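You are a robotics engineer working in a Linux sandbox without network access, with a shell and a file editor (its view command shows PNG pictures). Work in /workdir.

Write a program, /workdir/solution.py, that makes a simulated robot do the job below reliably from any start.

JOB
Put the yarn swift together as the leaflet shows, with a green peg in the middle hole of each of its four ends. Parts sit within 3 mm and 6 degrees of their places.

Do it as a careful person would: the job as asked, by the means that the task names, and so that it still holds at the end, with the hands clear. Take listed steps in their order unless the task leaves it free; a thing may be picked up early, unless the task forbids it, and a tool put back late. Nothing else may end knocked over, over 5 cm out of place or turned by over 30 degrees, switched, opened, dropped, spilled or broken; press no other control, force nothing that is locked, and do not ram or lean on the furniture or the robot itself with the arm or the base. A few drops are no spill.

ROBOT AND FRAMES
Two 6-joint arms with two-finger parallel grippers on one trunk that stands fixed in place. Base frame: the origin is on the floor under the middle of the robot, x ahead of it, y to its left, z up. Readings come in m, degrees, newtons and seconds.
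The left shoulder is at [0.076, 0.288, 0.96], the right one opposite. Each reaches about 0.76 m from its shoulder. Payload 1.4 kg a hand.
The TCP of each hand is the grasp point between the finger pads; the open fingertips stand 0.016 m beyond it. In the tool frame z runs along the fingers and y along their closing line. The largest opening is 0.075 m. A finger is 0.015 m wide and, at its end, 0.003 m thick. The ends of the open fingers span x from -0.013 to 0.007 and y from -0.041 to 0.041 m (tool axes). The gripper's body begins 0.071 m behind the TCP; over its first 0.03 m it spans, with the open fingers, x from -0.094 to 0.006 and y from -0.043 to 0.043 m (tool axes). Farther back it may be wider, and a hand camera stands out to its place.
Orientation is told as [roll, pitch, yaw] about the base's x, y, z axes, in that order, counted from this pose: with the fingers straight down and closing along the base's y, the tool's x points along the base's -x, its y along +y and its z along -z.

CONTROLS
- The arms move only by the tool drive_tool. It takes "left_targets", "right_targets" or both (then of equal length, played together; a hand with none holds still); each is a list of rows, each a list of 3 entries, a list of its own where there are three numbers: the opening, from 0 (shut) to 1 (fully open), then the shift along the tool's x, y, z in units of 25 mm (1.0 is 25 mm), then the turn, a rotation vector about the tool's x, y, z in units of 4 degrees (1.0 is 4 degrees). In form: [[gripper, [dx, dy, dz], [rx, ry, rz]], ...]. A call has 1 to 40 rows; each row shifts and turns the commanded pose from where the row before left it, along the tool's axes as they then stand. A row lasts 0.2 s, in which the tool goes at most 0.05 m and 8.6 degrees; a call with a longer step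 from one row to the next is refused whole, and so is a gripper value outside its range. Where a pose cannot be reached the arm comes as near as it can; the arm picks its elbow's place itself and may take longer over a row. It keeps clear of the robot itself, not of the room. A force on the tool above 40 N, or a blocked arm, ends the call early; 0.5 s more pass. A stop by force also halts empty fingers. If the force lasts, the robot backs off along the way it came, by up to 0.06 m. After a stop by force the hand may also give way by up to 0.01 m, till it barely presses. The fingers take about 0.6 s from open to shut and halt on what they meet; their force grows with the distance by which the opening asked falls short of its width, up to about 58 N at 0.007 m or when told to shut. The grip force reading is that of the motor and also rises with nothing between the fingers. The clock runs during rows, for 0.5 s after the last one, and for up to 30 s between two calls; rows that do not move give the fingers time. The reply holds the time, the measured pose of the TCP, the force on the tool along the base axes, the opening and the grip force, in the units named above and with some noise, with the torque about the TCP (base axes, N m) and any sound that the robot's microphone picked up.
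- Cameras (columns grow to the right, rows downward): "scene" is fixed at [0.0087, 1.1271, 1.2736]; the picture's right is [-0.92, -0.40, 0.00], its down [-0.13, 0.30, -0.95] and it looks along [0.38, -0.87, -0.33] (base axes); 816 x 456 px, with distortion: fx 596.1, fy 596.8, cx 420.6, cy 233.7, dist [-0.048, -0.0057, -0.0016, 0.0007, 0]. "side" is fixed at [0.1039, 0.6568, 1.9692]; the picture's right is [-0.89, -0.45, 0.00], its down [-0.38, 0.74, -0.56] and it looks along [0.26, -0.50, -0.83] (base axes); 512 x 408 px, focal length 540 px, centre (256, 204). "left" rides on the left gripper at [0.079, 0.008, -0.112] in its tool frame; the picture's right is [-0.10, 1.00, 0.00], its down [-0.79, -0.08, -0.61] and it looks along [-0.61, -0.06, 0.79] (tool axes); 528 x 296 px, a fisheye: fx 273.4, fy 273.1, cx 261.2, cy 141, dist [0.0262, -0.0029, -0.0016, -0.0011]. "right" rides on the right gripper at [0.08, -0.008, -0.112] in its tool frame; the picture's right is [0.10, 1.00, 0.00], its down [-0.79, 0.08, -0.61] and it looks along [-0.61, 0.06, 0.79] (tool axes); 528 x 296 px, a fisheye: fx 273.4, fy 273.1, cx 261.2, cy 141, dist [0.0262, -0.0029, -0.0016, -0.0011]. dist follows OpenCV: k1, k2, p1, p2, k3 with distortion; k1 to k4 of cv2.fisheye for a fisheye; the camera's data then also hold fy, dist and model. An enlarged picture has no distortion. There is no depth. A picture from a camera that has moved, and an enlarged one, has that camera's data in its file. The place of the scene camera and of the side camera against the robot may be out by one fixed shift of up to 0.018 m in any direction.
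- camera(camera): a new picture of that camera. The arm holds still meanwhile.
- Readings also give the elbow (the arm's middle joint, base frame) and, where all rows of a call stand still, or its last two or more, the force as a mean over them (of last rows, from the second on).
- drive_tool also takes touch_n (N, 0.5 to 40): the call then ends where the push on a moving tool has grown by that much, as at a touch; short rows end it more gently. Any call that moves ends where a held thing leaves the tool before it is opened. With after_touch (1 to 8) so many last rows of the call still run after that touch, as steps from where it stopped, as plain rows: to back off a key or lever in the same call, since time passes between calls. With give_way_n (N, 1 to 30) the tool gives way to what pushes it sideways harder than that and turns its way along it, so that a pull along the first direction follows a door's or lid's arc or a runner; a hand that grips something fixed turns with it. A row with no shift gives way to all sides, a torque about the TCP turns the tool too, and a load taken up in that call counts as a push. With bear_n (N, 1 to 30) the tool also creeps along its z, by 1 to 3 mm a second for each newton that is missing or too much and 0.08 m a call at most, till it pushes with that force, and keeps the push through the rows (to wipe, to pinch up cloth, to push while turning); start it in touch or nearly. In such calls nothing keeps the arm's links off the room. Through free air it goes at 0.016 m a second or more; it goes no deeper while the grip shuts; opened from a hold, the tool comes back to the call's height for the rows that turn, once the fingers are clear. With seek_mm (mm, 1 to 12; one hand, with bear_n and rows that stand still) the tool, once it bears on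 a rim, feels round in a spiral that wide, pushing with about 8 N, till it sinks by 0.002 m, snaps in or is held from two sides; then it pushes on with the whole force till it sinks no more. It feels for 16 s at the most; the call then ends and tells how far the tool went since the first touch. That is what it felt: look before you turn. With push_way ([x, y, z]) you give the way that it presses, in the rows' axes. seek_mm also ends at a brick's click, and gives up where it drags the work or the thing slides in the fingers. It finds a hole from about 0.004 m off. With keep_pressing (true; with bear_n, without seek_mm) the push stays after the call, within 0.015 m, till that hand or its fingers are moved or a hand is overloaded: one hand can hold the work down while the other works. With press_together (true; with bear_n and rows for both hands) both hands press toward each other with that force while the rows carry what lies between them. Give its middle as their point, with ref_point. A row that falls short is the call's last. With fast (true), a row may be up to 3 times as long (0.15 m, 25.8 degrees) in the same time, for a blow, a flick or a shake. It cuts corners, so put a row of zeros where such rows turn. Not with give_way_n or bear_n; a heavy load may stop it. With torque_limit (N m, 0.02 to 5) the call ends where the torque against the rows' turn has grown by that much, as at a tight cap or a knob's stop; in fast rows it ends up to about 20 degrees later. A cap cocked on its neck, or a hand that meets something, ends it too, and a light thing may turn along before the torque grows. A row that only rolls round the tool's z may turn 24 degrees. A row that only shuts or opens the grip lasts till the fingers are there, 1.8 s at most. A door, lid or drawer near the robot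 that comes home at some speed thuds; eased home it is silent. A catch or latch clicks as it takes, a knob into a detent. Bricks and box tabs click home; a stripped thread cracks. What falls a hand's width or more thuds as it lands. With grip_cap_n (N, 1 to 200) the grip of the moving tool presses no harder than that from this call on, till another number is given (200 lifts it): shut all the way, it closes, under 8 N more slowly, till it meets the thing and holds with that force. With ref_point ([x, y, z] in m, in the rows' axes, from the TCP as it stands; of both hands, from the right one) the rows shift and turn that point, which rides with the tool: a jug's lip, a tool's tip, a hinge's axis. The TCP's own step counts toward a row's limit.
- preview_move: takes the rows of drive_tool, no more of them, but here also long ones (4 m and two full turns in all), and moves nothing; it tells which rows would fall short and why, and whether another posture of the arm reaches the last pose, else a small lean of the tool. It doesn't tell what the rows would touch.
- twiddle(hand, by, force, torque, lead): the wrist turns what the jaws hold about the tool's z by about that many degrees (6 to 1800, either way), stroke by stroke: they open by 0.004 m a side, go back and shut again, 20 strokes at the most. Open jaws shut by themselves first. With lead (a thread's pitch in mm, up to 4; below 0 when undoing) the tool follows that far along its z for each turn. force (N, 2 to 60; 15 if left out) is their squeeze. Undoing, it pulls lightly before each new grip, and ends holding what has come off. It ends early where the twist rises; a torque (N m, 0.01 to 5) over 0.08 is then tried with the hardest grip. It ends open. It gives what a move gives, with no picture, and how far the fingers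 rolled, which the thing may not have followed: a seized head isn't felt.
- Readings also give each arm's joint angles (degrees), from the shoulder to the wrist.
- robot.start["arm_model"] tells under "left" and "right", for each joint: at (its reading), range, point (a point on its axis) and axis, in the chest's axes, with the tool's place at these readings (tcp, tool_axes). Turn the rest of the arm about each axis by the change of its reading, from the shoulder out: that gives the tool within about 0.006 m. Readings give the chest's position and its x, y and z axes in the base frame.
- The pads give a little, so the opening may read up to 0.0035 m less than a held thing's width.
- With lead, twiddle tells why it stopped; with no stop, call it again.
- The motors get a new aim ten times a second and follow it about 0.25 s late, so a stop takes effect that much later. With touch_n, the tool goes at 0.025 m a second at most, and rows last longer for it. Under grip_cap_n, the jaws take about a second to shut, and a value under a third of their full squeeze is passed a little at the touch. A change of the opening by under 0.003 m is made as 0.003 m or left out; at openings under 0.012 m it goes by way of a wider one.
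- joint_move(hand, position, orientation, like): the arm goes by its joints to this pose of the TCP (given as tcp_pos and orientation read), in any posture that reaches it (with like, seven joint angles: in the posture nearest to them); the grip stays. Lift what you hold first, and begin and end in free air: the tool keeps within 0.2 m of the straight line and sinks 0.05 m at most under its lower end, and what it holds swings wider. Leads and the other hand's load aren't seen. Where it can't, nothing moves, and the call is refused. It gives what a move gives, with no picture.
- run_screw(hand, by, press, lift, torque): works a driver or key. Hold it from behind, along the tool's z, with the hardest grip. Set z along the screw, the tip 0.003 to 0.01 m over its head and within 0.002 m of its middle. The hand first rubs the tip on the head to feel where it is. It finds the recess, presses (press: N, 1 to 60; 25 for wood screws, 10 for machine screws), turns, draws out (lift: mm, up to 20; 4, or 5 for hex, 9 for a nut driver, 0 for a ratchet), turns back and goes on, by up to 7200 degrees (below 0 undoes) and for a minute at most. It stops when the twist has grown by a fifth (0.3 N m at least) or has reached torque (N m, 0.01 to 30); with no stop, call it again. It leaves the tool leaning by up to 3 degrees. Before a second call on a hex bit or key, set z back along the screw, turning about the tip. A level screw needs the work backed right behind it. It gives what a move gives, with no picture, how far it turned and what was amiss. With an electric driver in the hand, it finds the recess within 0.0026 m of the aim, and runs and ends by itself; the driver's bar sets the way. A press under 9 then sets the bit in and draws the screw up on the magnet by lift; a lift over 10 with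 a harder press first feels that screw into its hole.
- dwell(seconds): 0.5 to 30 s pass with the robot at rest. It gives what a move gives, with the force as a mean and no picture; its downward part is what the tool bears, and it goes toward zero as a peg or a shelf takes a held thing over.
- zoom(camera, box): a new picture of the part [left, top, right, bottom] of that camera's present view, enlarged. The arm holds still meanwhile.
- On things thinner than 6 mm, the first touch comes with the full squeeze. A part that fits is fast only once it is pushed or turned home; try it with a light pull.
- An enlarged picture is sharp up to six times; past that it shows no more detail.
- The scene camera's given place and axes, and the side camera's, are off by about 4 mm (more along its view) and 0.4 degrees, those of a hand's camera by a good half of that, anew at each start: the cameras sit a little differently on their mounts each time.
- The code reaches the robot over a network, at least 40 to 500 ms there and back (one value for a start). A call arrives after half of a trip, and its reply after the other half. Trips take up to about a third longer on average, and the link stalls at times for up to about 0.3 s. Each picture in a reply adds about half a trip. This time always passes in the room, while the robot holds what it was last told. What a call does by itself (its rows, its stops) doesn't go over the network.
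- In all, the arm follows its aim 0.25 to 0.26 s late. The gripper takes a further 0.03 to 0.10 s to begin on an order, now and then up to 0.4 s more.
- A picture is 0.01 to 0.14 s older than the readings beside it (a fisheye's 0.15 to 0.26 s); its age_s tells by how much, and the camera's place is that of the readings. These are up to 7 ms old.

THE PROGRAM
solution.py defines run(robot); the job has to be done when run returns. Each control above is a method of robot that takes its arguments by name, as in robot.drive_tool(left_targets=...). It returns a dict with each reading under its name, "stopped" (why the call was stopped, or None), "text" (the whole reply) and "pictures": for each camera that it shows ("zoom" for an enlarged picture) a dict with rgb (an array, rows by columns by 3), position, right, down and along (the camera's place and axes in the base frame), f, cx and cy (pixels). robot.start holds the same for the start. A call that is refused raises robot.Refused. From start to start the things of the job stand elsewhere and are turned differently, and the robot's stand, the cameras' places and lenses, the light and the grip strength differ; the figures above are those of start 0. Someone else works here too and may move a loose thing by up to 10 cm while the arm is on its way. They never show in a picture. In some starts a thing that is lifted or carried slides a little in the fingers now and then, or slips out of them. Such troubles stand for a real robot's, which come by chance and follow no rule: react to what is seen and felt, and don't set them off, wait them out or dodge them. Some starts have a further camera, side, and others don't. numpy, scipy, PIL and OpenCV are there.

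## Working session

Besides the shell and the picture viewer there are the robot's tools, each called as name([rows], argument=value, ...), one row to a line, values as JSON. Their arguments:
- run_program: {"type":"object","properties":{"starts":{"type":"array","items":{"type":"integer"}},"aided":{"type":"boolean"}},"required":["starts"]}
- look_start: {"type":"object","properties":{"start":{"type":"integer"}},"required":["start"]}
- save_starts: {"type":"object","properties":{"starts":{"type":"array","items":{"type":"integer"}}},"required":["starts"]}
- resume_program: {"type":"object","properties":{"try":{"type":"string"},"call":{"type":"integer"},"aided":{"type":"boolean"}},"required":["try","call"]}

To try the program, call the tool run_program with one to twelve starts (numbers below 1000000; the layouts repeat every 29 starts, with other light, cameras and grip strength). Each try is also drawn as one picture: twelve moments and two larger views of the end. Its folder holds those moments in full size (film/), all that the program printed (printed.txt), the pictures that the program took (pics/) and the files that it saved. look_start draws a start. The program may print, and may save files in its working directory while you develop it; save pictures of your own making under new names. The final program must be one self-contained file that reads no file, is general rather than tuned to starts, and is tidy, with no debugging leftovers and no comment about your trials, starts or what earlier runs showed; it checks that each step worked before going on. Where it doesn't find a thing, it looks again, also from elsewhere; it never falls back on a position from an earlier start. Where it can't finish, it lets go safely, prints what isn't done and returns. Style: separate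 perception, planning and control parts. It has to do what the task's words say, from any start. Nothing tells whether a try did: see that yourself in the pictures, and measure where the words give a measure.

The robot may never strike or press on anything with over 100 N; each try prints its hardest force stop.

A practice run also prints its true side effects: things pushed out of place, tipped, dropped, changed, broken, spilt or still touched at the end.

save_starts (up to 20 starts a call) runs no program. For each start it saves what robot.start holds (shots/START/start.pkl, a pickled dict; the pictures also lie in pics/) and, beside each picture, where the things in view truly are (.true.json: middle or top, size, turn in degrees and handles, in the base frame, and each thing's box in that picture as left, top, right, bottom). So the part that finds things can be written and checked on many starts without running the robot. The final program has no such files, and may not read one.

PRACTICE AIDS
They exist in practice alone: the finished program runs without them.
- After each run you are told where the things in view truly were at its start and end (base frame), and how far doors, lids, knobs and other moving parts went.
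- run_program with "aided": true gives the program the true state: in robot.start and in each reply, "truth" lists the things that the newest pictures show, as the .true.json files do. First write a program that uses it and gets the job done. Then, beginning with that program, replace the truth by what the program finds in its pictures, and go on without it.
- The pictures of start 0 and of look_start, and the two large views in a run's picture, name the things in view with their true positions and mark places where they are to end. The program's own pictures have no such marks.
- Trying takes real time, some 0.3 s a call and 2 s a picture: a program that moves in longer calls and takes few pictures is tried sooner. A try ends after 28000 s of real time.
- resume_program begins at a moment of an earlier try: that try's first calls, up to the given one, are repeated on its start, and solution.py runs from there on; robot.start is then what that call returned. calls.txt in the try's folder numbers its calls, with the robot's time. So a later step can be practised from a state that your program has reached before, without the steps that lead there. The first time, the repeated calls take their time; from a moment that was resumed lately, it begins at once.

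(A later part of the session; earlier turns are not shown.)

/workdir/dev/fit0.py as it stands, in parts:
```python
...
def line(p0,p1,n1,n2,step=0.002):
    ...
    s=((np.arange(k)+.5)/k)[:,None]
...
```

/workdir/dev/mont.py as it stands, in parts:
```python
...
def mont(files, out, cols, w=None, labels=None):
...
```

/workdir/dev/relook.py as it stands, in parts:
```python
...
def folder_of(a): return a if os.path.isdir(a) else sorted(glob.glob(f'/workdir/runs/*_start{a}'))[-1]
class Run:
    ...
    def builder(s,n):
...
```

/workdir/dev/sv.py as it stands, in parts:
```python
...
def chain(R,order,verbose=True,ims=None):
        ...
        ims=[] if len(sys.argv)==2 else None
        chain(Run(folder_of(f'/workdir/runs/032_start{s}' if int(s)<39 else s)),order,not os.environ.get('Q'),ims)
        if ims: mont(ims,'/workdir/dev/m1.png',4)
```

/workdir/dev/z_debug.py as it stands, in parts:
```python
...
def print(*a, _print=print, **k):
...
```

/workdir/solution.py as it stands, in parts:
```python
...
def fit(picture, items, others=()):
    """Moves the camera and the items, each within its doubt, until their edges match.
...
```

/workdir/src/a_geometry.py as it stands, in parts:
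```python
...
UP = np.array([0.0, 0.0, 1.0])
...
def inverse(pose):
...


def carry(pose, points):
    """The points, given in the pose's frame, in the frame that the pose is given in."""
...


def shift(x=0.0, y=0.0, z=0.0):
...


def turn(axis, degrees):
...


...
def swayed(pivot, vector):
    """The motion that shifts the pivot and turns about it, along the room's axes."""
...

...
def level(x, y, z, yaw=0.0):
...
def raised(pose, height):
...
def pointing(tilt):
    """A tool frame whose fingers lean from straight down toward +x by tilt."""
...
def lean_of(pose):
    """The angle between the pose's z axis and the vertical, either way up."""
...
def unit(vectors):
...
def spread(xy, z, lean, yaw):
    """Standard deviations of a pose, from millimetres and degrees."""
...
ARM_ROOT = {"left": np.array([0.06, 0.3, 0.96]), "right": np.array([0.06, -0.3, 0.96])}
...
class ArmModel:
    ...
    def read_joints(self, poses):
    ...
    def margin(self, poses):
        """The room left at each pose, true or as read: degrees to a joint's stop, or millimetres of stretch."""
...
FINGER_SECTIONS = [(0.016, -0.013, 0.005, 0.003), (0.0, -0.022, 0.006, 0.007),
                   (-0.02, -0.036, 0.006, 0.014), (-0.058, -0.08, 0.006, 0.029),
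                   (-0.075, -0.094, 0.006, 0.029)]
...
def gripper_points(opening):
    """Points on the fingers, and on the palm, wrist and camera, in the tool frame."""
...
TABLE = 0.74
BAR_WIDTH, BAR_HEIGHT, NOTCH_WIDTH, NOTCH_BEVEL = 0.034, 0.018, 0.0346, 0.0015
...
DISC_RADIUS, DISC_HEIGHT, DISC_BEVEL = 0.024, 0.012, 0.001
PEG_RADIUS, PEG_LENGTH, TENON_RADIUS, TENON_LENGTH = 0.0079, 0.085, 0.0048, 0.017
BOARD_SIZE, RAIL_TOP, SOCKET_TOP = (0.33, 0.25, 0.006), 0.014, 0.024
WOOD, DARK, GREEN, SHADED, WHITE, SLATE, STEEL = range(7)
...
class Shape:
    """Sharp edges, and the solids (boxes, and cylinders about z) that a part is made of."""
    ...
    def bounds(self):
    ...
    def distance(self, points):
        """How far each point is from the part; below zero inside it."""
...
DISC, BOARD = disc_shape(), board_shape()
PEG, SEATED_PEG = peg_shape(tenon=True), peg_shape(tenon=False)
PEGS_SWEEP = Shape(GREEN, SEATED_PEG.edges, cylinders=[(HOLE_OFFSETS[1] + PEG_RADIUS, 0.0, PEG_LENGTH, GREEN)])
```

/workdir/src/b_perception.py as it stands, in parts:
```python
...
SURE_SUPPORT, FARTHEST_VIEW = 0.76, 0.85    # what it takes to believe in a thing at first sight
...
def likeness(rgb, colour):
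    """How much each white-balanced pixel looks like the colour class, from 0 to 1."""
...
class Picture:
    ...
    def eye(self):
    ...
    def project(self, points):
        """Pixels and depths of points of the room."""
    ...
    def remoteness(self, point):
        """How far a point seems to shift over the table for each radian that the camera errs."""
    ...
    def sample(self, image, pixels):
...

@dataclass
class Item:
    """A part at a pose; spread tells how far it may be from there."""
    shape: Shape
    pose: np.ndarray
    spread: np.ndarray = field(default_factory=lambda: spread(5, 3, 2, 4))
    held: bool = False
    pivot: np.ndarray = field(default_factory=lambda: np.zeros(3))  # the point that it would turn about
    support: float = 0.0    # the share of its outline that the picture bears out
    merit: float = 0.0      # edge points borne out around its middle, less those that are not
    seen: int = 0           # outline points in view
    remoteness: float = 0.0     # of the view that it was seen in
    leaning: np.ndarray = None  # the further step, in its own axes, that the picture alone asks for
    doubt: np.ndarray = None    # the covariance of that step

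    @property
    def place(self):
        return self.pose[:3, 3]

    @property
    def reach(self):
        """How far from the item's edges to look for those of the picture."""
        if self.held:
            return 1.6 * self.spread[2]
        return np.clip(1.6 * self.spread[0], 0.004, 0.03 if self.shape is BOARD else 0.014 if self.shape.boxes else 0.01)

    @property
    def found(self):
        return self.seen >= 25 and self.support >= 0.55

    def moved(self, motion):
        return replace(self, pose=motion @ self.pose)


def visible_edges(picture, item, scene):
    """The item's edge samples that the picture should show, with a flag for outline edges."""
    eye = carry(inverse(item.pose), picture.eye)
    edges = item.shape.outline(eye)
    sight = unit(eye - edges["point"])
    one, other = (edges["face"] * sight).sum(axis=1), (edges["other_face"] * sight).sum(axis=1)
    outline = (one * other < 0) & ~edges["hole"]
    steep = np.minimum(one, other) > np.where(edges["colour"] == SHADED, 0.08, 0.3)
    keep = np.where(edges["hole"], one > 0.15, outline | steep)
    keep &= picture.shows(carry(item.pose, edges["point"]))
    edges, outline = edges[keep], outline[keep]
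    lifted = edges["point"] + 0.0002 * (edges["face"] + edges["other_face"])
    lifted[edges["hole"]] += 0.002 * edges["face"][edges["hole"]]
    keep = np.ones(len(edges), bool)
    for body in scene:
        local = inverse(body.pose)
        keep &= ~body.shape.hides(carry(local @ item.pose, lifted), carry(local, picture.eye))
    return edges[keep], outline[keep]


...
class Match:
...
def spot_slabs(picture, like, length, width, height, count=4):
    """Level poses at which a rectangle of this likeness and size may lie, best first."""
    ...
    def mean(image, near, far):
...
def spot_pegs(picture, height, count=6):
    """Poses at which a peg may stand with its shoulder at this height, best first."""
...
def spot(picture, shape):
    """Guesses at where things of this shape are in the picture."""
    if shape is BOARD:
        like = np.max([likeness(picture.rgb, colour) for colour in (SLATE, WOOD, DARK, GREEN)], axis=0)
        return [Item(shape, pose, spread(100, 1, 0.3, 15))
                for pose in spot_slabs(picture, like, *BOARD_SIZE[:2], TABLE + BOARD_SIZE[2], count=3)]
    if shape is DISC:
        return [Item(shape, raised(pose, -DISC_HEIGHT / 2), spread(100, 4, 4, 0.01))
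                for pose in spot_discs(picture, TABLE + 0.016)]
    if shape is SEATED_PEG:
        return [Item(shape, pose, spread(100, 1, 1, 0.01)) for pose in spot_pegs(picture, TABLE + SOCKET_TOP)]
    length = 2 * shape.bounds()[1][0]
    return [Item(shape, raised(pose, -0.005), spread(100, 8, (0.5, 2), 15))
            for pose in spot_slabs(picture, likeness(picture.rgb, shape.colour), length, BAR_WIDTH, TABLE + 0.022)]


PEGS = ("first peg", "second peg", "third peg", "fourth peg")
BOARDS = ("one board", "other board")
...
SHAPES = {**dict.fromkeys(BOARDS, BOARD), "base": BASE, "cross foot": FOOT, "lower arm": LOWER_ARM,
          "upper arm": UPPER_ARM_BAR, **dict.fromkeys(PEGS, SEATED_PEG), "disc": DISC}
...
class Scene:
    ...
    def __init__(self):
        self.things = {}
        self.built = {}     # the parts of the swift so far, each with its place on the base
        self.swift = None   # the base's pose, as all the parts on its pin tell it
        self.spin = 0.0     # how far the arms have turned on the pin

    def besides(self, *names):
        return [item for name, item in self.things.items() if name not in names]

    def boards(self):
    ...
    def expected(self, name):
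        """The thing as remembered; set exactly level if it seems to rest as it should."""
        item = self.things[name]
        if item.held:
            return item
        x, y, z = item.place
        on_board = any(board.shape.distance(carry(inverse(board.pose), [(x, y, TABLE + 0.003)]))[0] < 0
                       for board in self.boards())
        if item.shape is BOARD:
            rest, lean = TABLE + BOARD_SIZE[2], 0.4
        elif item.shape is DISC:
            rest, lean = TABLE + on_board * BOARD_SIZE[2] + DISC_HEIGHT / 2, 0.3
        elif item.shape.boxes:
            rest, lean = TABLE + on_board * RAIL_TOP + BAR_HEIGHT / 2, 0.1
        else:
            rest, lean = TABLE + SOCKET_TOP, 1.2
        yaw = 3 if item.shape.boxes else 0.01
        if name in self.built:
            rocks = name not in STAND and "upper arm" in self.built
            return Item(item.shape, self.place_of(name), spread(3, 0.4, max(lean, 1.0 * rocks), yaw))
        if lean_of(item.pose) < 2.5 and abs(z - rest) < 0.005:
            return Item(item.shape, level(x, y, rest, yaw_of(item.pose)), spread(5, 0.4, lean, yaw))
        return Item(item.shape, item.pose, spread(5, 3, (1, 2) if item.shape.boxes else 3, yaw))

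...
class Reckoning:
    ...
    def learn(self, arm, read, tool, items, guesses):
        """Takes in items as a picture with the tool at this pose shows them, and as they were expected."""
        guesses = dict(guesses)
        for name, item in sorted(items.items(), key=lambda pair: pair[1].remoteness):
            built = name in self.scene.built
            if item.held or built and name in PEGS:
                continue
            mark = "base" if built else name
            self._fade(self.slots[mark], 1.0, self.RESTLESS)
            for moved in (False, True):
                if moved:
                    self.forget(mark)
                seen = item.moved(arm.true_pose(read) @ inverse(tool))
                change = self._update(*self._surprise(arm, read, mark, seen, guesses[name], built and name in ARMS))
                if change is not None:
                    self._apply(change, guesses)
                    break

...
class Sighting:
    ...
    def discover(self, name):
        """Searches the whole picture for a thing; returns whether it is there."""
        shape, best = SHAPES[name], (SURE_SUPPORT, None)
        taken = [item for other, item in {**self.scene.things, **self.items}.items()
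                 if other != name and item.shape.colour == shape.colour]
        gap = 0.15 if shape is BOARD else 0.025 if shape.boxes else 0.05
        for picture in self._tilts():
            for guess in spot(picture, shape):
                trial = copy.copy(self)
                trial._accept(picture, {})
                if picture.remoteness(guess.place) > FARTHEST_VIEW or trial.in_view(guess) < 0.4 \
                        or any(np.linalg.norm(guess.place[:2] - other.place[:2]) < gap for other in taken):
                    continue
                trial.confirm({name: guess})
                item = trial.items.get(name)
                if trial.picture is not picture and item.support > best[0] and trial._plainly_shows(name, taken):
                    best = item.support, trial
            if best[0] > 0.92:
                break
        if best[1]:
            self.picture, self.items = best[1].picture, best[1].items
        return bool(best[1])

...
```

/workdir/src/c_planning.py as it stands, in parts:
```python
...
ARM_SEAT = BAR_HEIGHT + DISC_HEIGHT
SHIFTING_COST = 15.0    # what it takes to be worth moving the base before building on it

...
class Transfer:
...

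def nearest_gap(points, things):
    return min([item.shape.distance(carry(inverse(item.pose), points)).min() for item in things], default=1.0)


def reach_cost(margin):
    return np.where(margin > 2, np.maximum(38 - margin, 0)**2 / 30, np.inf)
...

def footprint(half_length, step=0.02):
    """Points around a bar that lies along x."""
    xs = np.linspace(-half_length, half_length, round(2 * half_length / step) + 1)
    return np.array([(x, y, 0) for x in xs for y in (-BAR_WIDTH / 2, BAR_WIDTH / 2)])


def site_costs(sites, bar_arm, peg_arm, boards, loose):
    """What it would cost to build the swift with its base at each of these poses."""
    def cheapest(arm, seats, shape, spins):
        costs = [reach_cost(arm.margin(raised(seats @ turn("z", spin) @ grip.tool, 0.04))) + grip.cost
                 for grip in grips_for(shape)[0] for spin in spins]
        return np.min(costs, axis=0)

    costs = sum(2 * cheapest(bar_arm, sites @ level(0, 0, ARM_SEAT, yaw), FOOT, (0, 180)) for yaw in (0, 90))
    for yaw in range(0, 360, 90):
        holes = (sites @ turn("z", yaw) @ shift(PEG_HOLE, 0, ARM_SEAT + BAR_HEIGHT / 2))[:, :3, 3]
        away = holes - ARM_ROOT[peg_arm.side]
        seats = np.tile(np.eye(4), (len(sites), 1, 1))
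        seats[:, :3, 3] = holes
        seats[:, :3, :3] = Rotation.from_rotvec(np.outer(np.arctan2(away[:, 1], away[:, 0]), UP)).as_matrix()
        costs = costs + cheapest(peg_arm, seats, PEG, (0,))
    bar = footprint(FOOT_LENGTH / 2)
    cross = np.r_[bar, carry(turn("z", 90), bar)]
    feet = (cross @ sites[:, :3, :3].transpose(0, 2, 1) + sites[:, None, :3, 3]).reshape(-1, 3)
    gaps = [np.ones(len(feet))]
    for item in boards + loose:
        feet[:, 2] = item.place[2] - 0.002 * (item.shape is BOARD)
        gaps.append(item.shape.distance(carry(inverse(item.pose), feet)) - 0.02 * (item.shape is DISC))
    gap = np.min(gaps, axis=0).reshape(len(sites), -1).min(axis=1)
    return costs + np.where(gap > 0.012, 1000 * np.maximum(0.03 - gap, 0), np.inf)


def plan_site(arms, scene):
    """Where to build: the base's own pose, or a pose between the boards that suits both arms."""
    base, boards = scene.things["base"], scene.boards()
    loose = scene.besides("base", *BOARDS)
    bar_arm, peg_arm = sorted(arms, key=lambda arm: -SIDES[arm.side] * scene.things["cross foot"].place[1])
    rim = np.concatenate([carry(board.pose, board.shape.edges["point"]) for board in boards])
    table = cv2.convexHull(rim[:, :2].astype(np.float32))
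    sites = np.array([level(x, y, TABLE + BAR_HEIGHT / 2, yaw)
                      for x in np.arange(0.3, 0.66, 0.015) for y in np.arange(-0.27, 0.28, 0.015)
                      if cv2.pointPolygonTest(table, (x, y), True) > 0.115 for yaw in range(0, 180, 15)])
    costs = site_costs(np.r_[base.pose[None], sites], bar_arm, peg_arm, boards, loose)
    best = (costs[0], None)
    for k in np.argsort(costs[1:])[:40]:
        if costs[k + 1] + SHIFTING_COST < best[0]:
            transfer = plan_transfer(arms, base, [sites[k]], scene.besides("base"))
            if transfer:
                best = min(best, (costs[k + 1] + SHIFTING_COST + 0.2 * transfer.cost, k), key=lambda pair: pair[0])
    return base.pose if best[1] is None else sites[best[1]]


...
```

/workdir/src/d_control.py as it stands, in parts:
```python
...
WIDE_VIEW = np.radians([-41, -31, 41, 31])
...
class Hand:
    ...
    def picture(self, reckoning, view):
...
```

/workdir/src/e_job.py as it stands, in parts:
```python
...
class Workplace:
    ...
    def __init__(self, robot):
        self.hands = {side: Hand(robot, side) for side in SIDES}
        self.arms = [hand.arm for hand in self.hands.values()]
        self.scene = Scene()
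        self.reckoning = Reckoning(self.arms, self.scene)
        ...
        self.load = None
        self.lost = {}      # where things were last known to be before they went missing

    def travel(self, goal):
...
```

View /workdir/dev/m2.png

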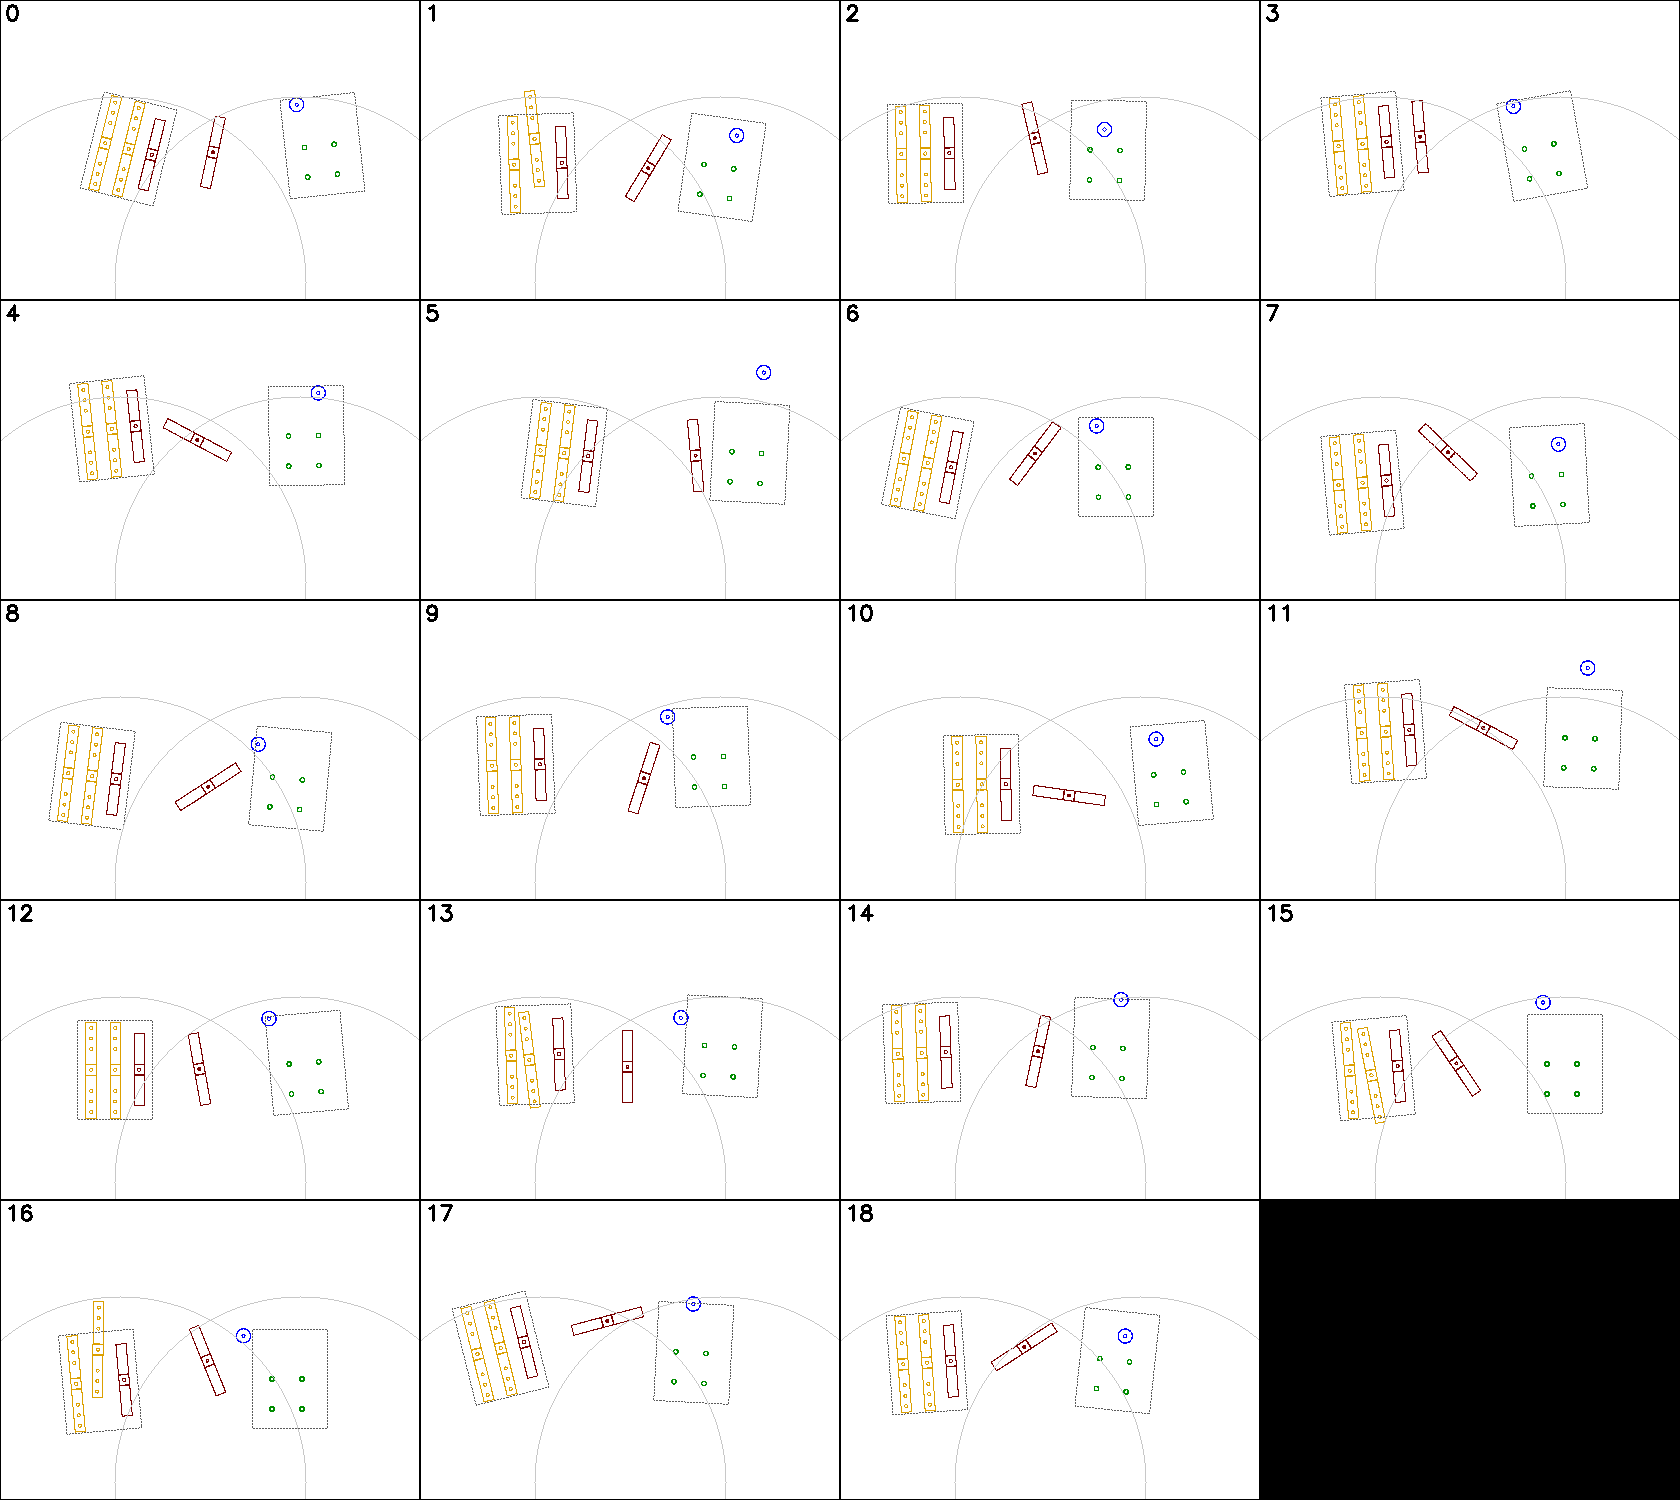

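View /workdir/dev/m1.png

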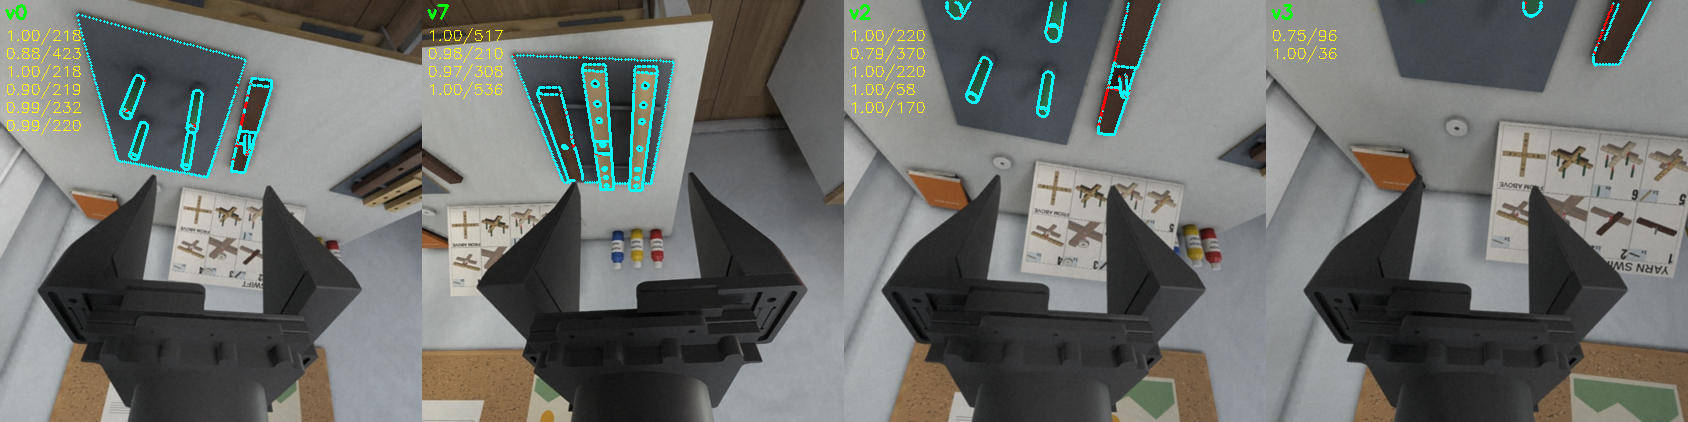

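```bash
cd /workdir/dev; cat > t43.py <<'EOF'
from sv import *
ims=[]
for s in range(29,39):
    R=Run(folder_of(f'/workdir/runs/032_start{s}')); b=chain(R,[0,7,5,12,2,4,11],False); ns=sorted(R.files)
    acc=np.zeros((300,500,3))
    x,y=np.meshgrid(np.arange(1.0,0.4,-0.002),np.arange(0.4,-0.6,-0.002),indexing='ij'); x,y=x[:300,:500],y[:300,:500]
    n=ns[4]; o=R.builder(n)[0]; h=b.hands[o.hand.side]; h.read=o.hand.read; h.robot=R; R.n=n; p=h.picture(b.reckoning,WIDE_VIEW)
    u,d=p.project(np.stack([x,y,np.full_like(x,TABLE)],-1)); im=np.clip(p.sample(p.rgb,u)[...,::-1]*170,0,255).astype(np.uint8).copy()
    for k in range(0,500,50): cv2.line(im,(k,0),(k,299),(0,255,0),1); cv2.line(im,(0,k),(499,k),(0,255,0),1)
    B=[i.place for i in b.scene.boards()]
    cv2.putText(im,f'{s-29} '+' '.join('%.2f,%.2f'%tuple(q[:2]) for q in B),(5,290),0,0.55,(0,255,255),2); ims.append(im)
mont(ims,'m1.png',4)
EOF
python3 t43.py >/dev/null; cat > t44.py <<'EOF'
from sv import *
R=Run(folder_of('/workdir/runs/032_start34')); b=chain(R,[0,7],False); ns=sorted(R.files)
for k in (2,3):
    n=ns[k]; o=R.builder(n)[0]; h=b.hands[o.hand.side]; h.read=o.hand.read; h.robot=R; R.n=n; p=h.picture(b.reckoning,WIDE_VIEW)
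    for g in spot(p,DISC):
        q,(it,)=fit(p,[g]); print(k,g.place,p.remoteness(g.place),it.support,it.seen,it.place)
    u=p.project(np.array([[0.76,-0.444,0.752]]))[0][0].astype(int); print(u); print((p.rgb[u[1]-16:u[1]+17:2,u[0]-18:u[0]+19:2,1]*100).astype(int))
EOF
python3 t44.py
```

```text
032_start34 missing ['di'] dup 1 worst [(5, 'p1'), (6, 'p2'), (8, 'ba')]
2 [ 0.75 -0.45  0.75] 1.034044071061888 0.7610619469026547 113 [ 0.76 -0.45  0.75]
2 [ 0.8  -0.21  0.75] 1.1316684885527057 0.2831858407079646 113 [ 0.79 -0.21  0.75]
2 [ 0.91 -0.17  0.75] 1.5022683082480637 0.4424778761061947 113 [ 0.91 -0.17  0.75]
2 [ 0.82 -0.28  0.75] 1.1613721335243963 0.5221238938053098 113 [ 0.81 -0.27  0.75]
[201 204]
[[83 82 81 80 80 82 81 83 82 82 85 86 85 84 86 86 85 86 86]
 [82 82 79 78 77 76 76 76 78 82 84 85 86 85 86 85 85 85 86]
 [80 76 73 70 68 68 67 67 70 75 76 82 83 83 84 84 84 86 86]
 [76 72 64 62 61 61 62 62 64 65 68 73 77 80 83 85 85 85 86]
 [73 67 64 63 68 72 71 70 70 69 65 64 65 75 79 83 85 85 85]
 [73 65 69 90 92 94 94 93 96 90 71 67 64 66 75 81 83 84 84]
 [72 68 89 92 90 91 94 93 92 95 97 82 68 65 69 77 82 83 84]
 [76 72 91 93 92 93 90 85 92 91 91 97 82 68 67 73 79 81 82]
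 [81 74 86 92 91 93 78 41 55 90 92 91 94 65 64 72 76 79 80]
 [82 78 76 89 93 91 92 85 79 90 90 90 89 67 67 72 76 79 80]
 [83 80 76 75 85 91 90 88 88 90 89 90 82 68 70 75 77 77 78]
 [82 82 79 78 73 77 83 88 89 88 85 81 76 73 74 77 78 79 79]
 [82 82 81 80 78 77 76 75 75 75 74 74 77 77 77 79 78 80 81]
 [82 81 82 81 81 78 78 77 76 76 76 77 78 77 77 78 79 79 81]
 [82 83 82 82 80 79 78 79 78 79 79 78 78 79 79 77 79 80 81]
 [81 83 82 70 48 70 78 79 80 80 79 78 78 78 79 79 79 80 80]
 [83 83 74 31 25 29 66 79 80 80 79 78 79 79 79 79 78 80 78]]
3 [ 0.76 -0.45  0.75] 0.7605936668911447 0.7168141592920354 113 [ 0.76 -0.45  0.75]
3 [ 0.9  -0.15  0.75] 1.219637418537889 0.38938053097345127 113 [ 0.9  -0.15  0.75]
3 [ 0.79 -0.2   0.75] 0.8907527452312146 0.2743362831858407 113 [ 0.79 -0.2   0.75]
3 [ 0.83 -0.13  0.75] 1.0666184992840126 0.40707964601769914 113 [ 0.83 -0.13  0.75]
[241 158]
[[79 77 77 77 74 72 72 71 71 75 74 76 78 77 77 78 79 78 77]
 [76 75 74 69 66 62 60 60 63 66 67 72 75 76 77 77 78 79 77]
 [70 70 64 60 59 54 53 55 58 60 59 59 64 72 76 76 77 77 77]
 [67 63 57 53 59 59 60 60 62 63 62 61 58 62 70 72 74 76 76]
 [64 59 59 58 70 83 83 84 81 72 68 68 62 60 63 67 72 76 75]
 [61 59 70 84 86 87 88 89 89 87 88 78 67 64 60 62 69 73 74]
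 [61 70 86 85 85 86 86 87 86 87 86 87 79 69 62 61 66 71 73]
 [62 76 86 86 86 88 88 87 86 87 86 87 86 84 61 60 65 68 72]
 [64 77 86 86 85 85 83 64 73 86 87 85 86 83 71 60 63 68 71]
 [64 75 86 87 85 84 59 31 26 60 85 84 83 83 73 59 63 66 71]
 [67 67 84 86 86 86 83 64 54 74 83 82 82 84 72 60 63 68 69]
 [70 65 74 85 86 84 85 83 84 83 84 84 81 82 67 62 66 70 72]
 [73 69 68 76 86 85 84 82 83 82 84 83 83 79 66 65 67 70 72]
 [75 72 71 67 69 78 82 82 80 82 84 81 77 68 67 67 71 71 72]
 [76 73 73 70 69 69 68 69 70 72 69 67 66 67 69 69 72 73 71]
 [76 74 71 72 70 71 70 69 69 68 67 67 69 70 72 70 70 71 74]
 [75 75 72 73 73 72 71 72 71 71 71 70 72 73 73 72 72 72 73]]
```

View /workdir/dev/m1.png

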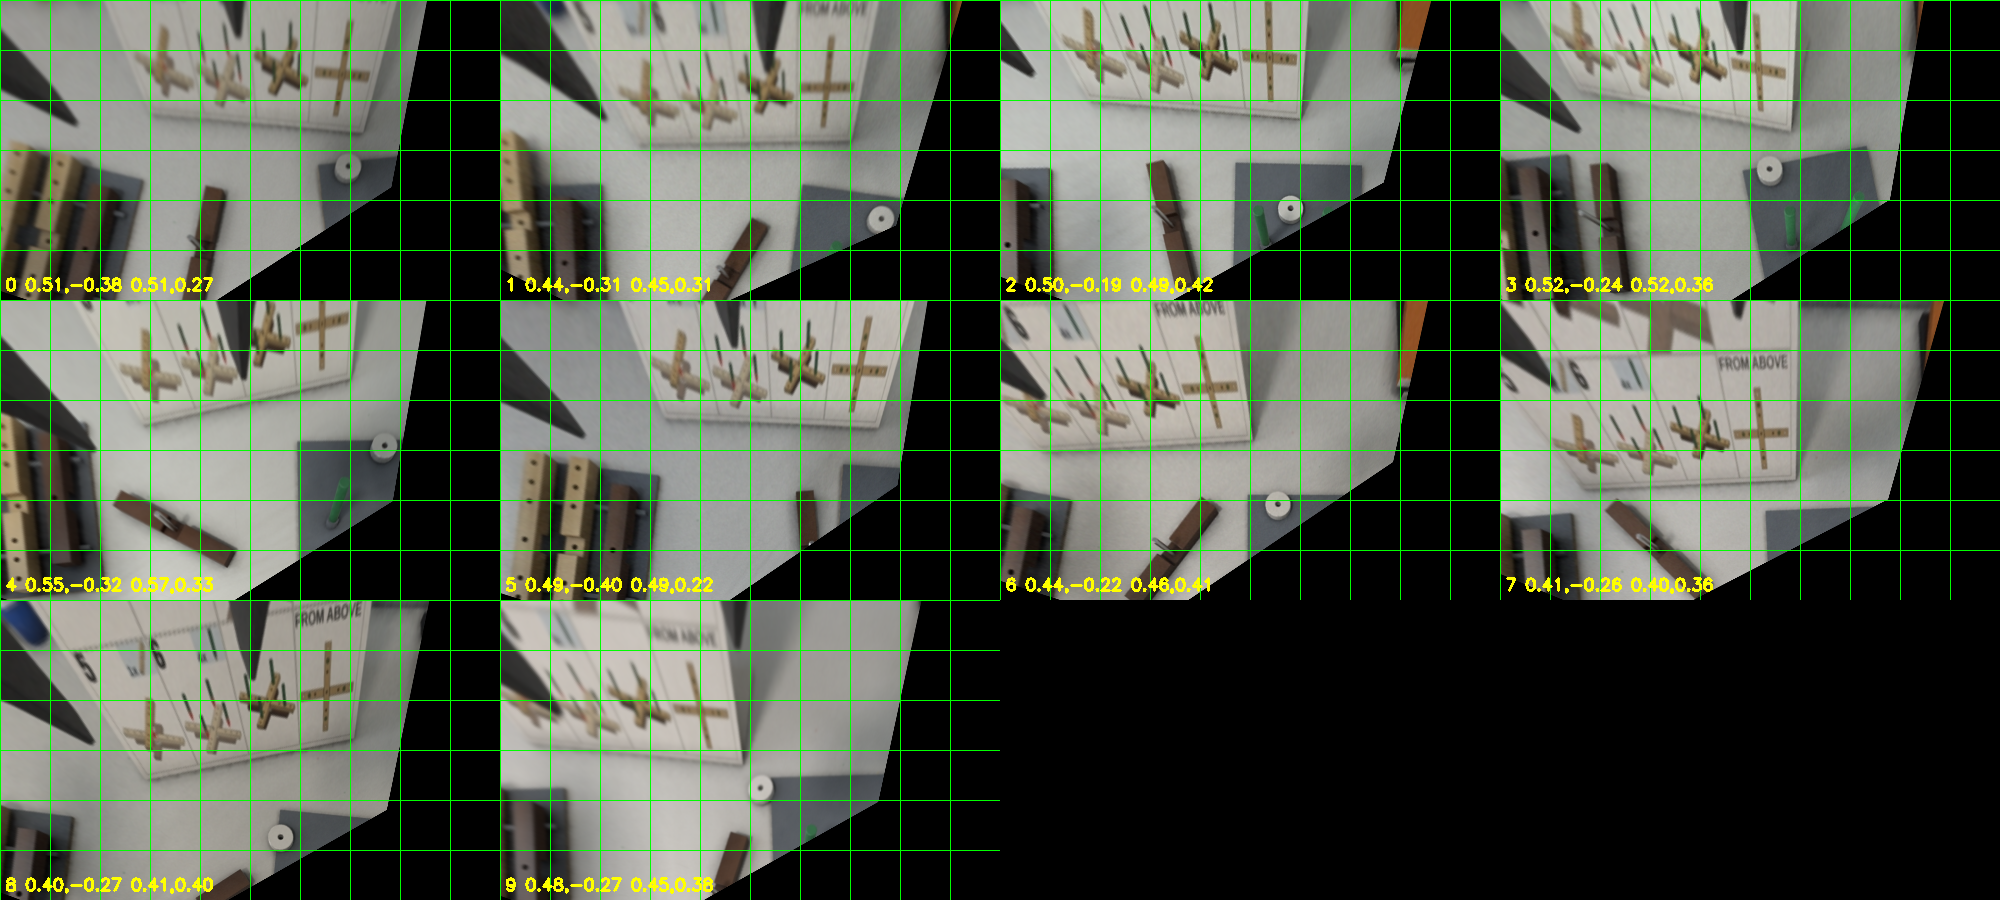

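```bash
cd /workdir; python3 - <<'EOF'
def edit(p, pairs):
    s=open(p).read()
    for a,b in pairs:
        assert s.count(a)==1,(p,s.count(a),a[:70])
        s=s.replace(a,b)
    open(p,'w').write(s)

edit('src/a_geometry.py',[
('''PEGS_SWEEP = Shape''','''LYING = turn("y", 90)   # lays a peg on its side, with its top toward +x
SOCKET = Shape(SLATE, SEATED_PEG.edges, cylinders=[(0.01, BOARD_SIZE[2] - SOCKET_TOP, 0.0, SLATE)])
PEGS_SWEEP = Shape'''),
])

edit('src/b_perception.py',[
('''    if shape is SEATED_PEG:
        return [Item(shape, pose, spread(100, 1, 1, 0.01)) for pose in spot_pegs(picture, TABLE + SOCKET_TOP)]
''','''    if shape is SEATED_PEG:
        return [Item(shape, pose, spread(100, 1, 1, 0.01))
                for height in (SOCKET_TOP, 2 * BAR_HEIGHT + DISC_HEIGHT) for pose in spot_pegs(picture, TABLE + height)]
    if shape is PEG:
        poses = spot_slabs(picture, likeness(picture.rgb, GREEN), PEG_LENGTH, 2 * PEG_RADIUS, TABLE + 0.011)
        return [Item(shape, pose @ turn("z", yaw) @ LYING @ shift(z=-PEG_LENGTH / 2), spread((5, 100), 100, (10, 4), 0.01))
                for pose in poses for yaw in (0, 180)]
'''),
('''        self.spin = 0.0     # how far the arms have turned on the pin
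''','''        self.spin = 0.0     # how far the arms have turned on the pin
        self.sockets = []   # those that pegs were taken from
'''),
('''        return [item for name, item in self.things.items() if name not in names]
''','''        return [item for name, item in self.things.items() if name not in names] + self.sockets
'''),
('''        x, y, z = item.place
        on_board = any(board.shape.distance(carry(inverse(board.pose), [(x, y, TABLE + 0.003)]))[0] < 0
                       for board in self.boards())
        if item.shape is BOARD:''','''        if item.shape is PEG:
            return Item(PEG, item.pose, spread((2, 5), 5, (4, 2), 0.01))
        x, y, z = item.place
        on_board = nearest_gap([(x, y, TABLE + 0.003)], self.boards()) < 0
        if item.shape is BOARD:'''),
('''def visible_edges(picture, item, scene):''','''def nearest_gap(points, things):
    return min([item.shape.distance(carry(inverse(item.pose), points)).min() for item in things], default=1.0)


def visible_edges(picture, item, scene):'''),
('''            if item.held or built and name in PEGS:''','''            if item.held or item.shape is PEG or built and name in PEGS:'''),
('''        return np.clip(1.6 * self.spread[0], 0.004,''','''        return np.clip(1.6 * self.spread[1], 0.004,'''),
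('''        shape, best = SHAPES[name], (SURE_SUPPORT, None)
''','''        shape = SHAPES[name]
        best = (SURE_SUPPORT - 0.1 * (shape is DISC), None)     # the disc is as light as the table
'''),
('''            for guess in spot(picture, shape):
''','''            for guess in spot(picture, shape) + (spot(picture, PEG) if name in self.scene.lost and name in PEGS else []):
'''),
('''        self.built = {}     # the parts''','''        self.lost = {}      # where things were last known to be before they went missing
        self.built = {}     # the parts'''),
])

s=open('src/c_planning.py').read()
a=s.index('@dataclass\nclass Grip:'); b=s.index('def footprint(')
s=s[:a]+'''@dataclass
class Grip:
    """A way to hold a part."""
    tool: np.ndarray    # the tool's pose in the part's frame
    width: float
    opening: float      # of the fingers on the way to the part and away from it
    depth: float        # how far the fingertips reach down past the part's top
    cost: float
    fine: bool = True   # whether the part can be fitted in this grip, and not only be shifted


@dataclass
class Transfer:
    """How one hand takes a part, turned by spin about its axis, and sets it down again."""
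    side: str
    grip: Grip
    spin: float
    seat_spin: float
    cost: float


@dataclass
class Drag:
    """How one hand draws a part over the table with its shut fingertips."""
    side: str
    tool: np.ndarray    # the tool's pose, from the part's place along the room's axes
    way: np.ndarray


def on_fingertips(tool):
    """The tool's pose, shifted so that the lowest corner of the fingertips is at the origin."""
    z, rear, front, _ = FINGER_SECTIONS[0]
    return shift(*-min(carry(tool, [(rear, 0, z), (front, 0, z)]), key=lambda corner: corner[2])) @ tool


def grip_at(x, tip_height, tilt):
    """The tool pose whose lowest fingertip corner is at this height."""
    return shift(x, 0, tip_height + on_fingertips(pointing(tilt))[2, 3]) @ pointing(tilt)


def grips_for(shape):
    """The grips that suit a part, and the turns about its axis that leave it the same."""
    if shape is DISC:
        return [Grip(grip_at(-0.012 * np.sin(np.radians(tilt)) - 0.002, -0.0035, tilt), 2 * DISC_RADIUS, 0.066,
                     0.01, (tilt / 12)**2, fine=tilt < 30) for tilt in (5, 15, 22, 28, 35, 42, 47)], range(0, 360, 15)
    if shape is SEATED_PEG:
        return [Grip(grip_at(0.0, PEG_LENGTH - depth, tilt), 2 * PEG_RADIUS, 0.04, depth,
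                     ((tilt - 15) / 10)**2 + 100 * (0.05 - depth))
                for tilt in (10, 20, 28, 35, 42) for depth in (0.05, 0.03)], range(0, 360, 15)
    if shape is PEG:    # lying; fingers that lean toward the tenon can stand it up
        return [Grip(inverse(LYING) @ grip_at(0.065, -0.0055, tilt), 2 * PEG_RADIUS, 0.036, 0.014,
                     abs(tilt + 32) / 10, fine=tilt < -20) for tilt in (-32, -25, -10, 5, 20, 35)], range(0, 360, 10)
    return [Grip(grip_at(-offset, -0.0045, tilt), BAR_WIDTH, 0.052, 0.014,
                 ((tilt - 15) / 9)**2 + 700 * (offset - 0.048))
            for tilt in (5, 15, 25, 35) for offset in (0.048, 0.065)], (0, 180)


def reach_cost(margin):
    return np.where(margin > 2, np.maximum(38 - margin, 0)**2 / 30, np.inf)


def crowding_cost(tool, opening, things):
    """The cost of having the hand close to things; beyond CLASH if it would touch them."""
    fingers, body = (carry(tool, points) for points in gripper_points(opening))
    boards, others = ([item for item in things if (item.shape is BOARD) == flat] for flat in (True, False))
    floor = min(fingers[:, 2].min() - TABLE, nearest_gap(fingers, boards), body[:, 2].min() - TABLE, nearest_gap(body, boards))
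    gap = min(nearest_gap(fingers, others), nearest_gap(body, others) - 0.005, 10 * floor)
    return 2000 * max(0.0, 0.012 - gap) if gap > 0 else CLASH - 5000 * gap


def best_spin(arm, poses, grip, spins, things):
    """The cheapest way to have the tool at a part in the first pose, and go on to the others: cost and spin."""
    tools = np.array([[pose @ turn("z", spin) @ grip.tool for spin in spins] for pose in poses])
    costs = reach_cost(np.minimum(arm.margin(tools), arm.margin(raised(tools, 0.05))).min(axis=0))
    costs = costs + 0.02 * abs(arm.read_joints(tools[0])[0][:, 5])
    costs[abs(tools[0, :, 2, 1]) > np.sin(np.radians(13)) + np.sin(np.radians(lean_of(poses[0]))) * (lean_of(poses[0]) < 45)] = np.inf
    best = (np.inf, 0.0)
    for k in np.argsort(costs):
        if costs[k] < best[0]:
            best = min(best, (costs[k] + crowding_cost(tools[0, k], grip.opening, things), spins[k]))
    return best


def plan_transfer(arms, item, seats, things, fitting=True):
    """The easiest way for one hand to bring the item to the first seat and on to the others, or None."""
    grips, spins = grips_for(item.shape)
    best = None
    for arm, grip in itertools.product(arms, [grip for grip in grips if grip.fine or not fitting]):
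        take, spin = best_spin(arm, [item.pose], grip, spins, things)
        if take + grip.cost < (best.cost if best else 2 * CLASH):
            put, seat_spin = best_spin(arm, seats, grip, spins, things)
            if take + put + grip.cost < (best.cost if best else 2 * CLASH):
                best = Transfer(arm.side, grip, spin, seat_spin, take + put + grip.cost)
    return best


def table_points(scene, inset, step):
    """Points that are surely well on the table: those within the span of the two boards."""
    rim = np.concatenate([carry(board.pose, board.shape.edges["point"]) for board in scene.boards()])
    span = cv2.convexHull(rim[:, :2].astype(np.float32))
    return [(x, y) for x in np.arange(0.3, 0.66, step) for y in np.arange(-0.27, 0.28, step)
            if cv2.pointPolygonTest(span, (x, y), True) > inset]


def plan_relay(arms, scene, name, seats):
    """A place from which the part can be taken for fitting, and the transfer to there; or None."""
    item, things = scene.things[name], scene.besides(name)
    points = item.shape.edges["point"][::3]
    middle = shift(*np.mean(item.shape.bounds(), axis=0))
    attitude = (LYING if item.shape.colour == GREEN else np.eye(4)) @ inverse(middle)
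    yaws, rest = range(0, 360, 360 if item.shape is DISC else 45), TABLE - carry(attitude, points)[:, 2].min()
    places = [level(x, y, rest, yaw) @ attitude for x, y in table_points(scene, 0.05, 0.04) for yaw in yaws]
    places = [place for place in places if nearest_gap(carry(place, points) * (1, 1, 0) + (TABLE + 0.003) * UP, things) > 0.02]
    if item.shape is PEG and lean_of(item.pose) > 86:
        places += [swayed((item.pose @ middle)[:3, 3], np.radians([0, 0, 0, 0, 0, yaw])) @ item.pose for yaw in yaws[1:]]
    onward = [plan_transfer(arms, replace(item, pose=place), seats, things) for place in places]
    best = (2 * CLASH, None)
    for cost, k in sorted((plan.cost, k) for k, plan in enumerate(onward) if plan and plan.cost < CLASH):
        transfer = cost < best[0] and plan_transfer(arms, item, [places[k]], things, fitting=False)
        if transfer and cost + transfer.cost < best[0]:
            best = cost + transfer.cost, (places[k], transfer)
    return best[1]


def plan_drag(arms, scene, name):
    """How to draw a flat part that is too far off for a grip nearer to an arm, or None."""
    item, things = scene.things[name], scene.besides(name)
    arm = min(arms, key=lambda arm: np.linalg.norm(item.place - ARM_ROOT[arm.side]))
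    away = (item.place - ARM_ROOT[arm.side]) * (1, 1, 0)
    bearing = np.degrees(np.arctan2(away[1], away[0]))
    rim = carry(raised(item.pose, 0.002), item.shape.edges["point"][::3])
    ways = [np.zeros(3)]
    for aside in (0, 20, -20, 40, -40, 60, -60):
        steps = -np.arange(0.005, 0.13, 0.005)[:, None] * turn("z", bearing + aside)[:3, 0]
        ways += itertools.takewhile(lambda way: nearest_gap(rim + way, things) > 0.002, steps)
    way = min(ways, key=lambda way: np.linalg.norm(away + way) + 0.1 * np.linalg.norm(way))
    touch = shift(*0.012 * unit(way)) @ level(0, 0, rim[:, 2].max() - 0.002 - item.place[2], bearing)

    def cost(tool):
        tools = [shift(*item.place + share * way) @ tool for share in (0, 1)]
        return sum(reach_cost(arm.margin(raised(pose, 0.02))) + crowding_cost(pose, 0.0, things) for pose in tools)

    tool = min((touch @ on_fingertips(pointing(tilt) @ turn("z", spin))
                for tilt in range(40, 70, 4) for spin in (-90, -75, -60, 60, 75, 90)), key=cost)
    return Drag(arm.side, tool, way) if np.linalg.norm(way) > 0.01 and cost(tool) < CLASH else None


'''+s[b:]
open('src/c_planning.py','w').write(s)
edit('src/c_planning.py',[
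('''SHIFTING_COST = 15.0 ''','''CLASH = 100.0           # the cost from which on a plan may touch something on its way
SHIFTING_COST = 15.0 '''),
('cheapest(peg_arm, seats, PEG, (0,))','cheapest(peg_arm, seats, SEATED_PEG, (0,))'),
('''    rim = np.concatenate([carry(board.pose, board.shape.edges["point"]) for board in boards])
    table = cv2.convexHull(rim[:, :2].astype(np.float32))
    sites = np.array([level(x, y, TABLE + BAR_HEIGHT / 2, yaw)
                      for x in np.arange(0.3, 0.66, 0.015) for y in np.arange(-0.27, 0.28, 0.015)
                      if cv2.pointPolygonTest(table, (x, y), True) > 0.115 for yaw in range(0, 180, 15)])
    costs = site_costs(np.r_[base.pose[None], sites], bar_arm, peg_arm, boards, loose)
    best = (costs[0], None)
''','''    sites = np.array([level(x, y, TABLE + BAR_HEIGHT / 2, yaw)
                      for x, y in table_points(scene, 0.115, 0.015) for yaw in range(0, 180, 15)])
    costs = site_costs(np.r_[base.pose[None], sites], bar_arm, peg_arm, boards, loose)
    outside = np.linalg.norm(sites[:, :3, 3] - base.place, axis=1).min() > 0.02
    best = (costs[0] + CLASH * outside, None)
'''),
])
EOF
grep -n "self.lost\|def look\|self.look(" src/e_job.py
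```

```text
27:        self.lost = {}      # where things were last known to be before they went missing
46:    def look(self, view=WIDE_VIEW, unsure=(), missing=(), swift_lost=False):
86:            self.look(missing=self.missing())
92:        self.lost[name] = place
97:            self.travel(overview(self.hand.arm, self.lost[name], swing))
98:            if name in self.look(missing=[name]):
110:                seen = self.look(unsure=unsure, swift_lost=swift_lost)
187:            if name not in self.look():
225:        seen = self.holds() and (self.look(view) or set())
372:            if name not in self.look(unsure=[name]):
398:        steps = unproven(steps, self.look(unsure=names))
```

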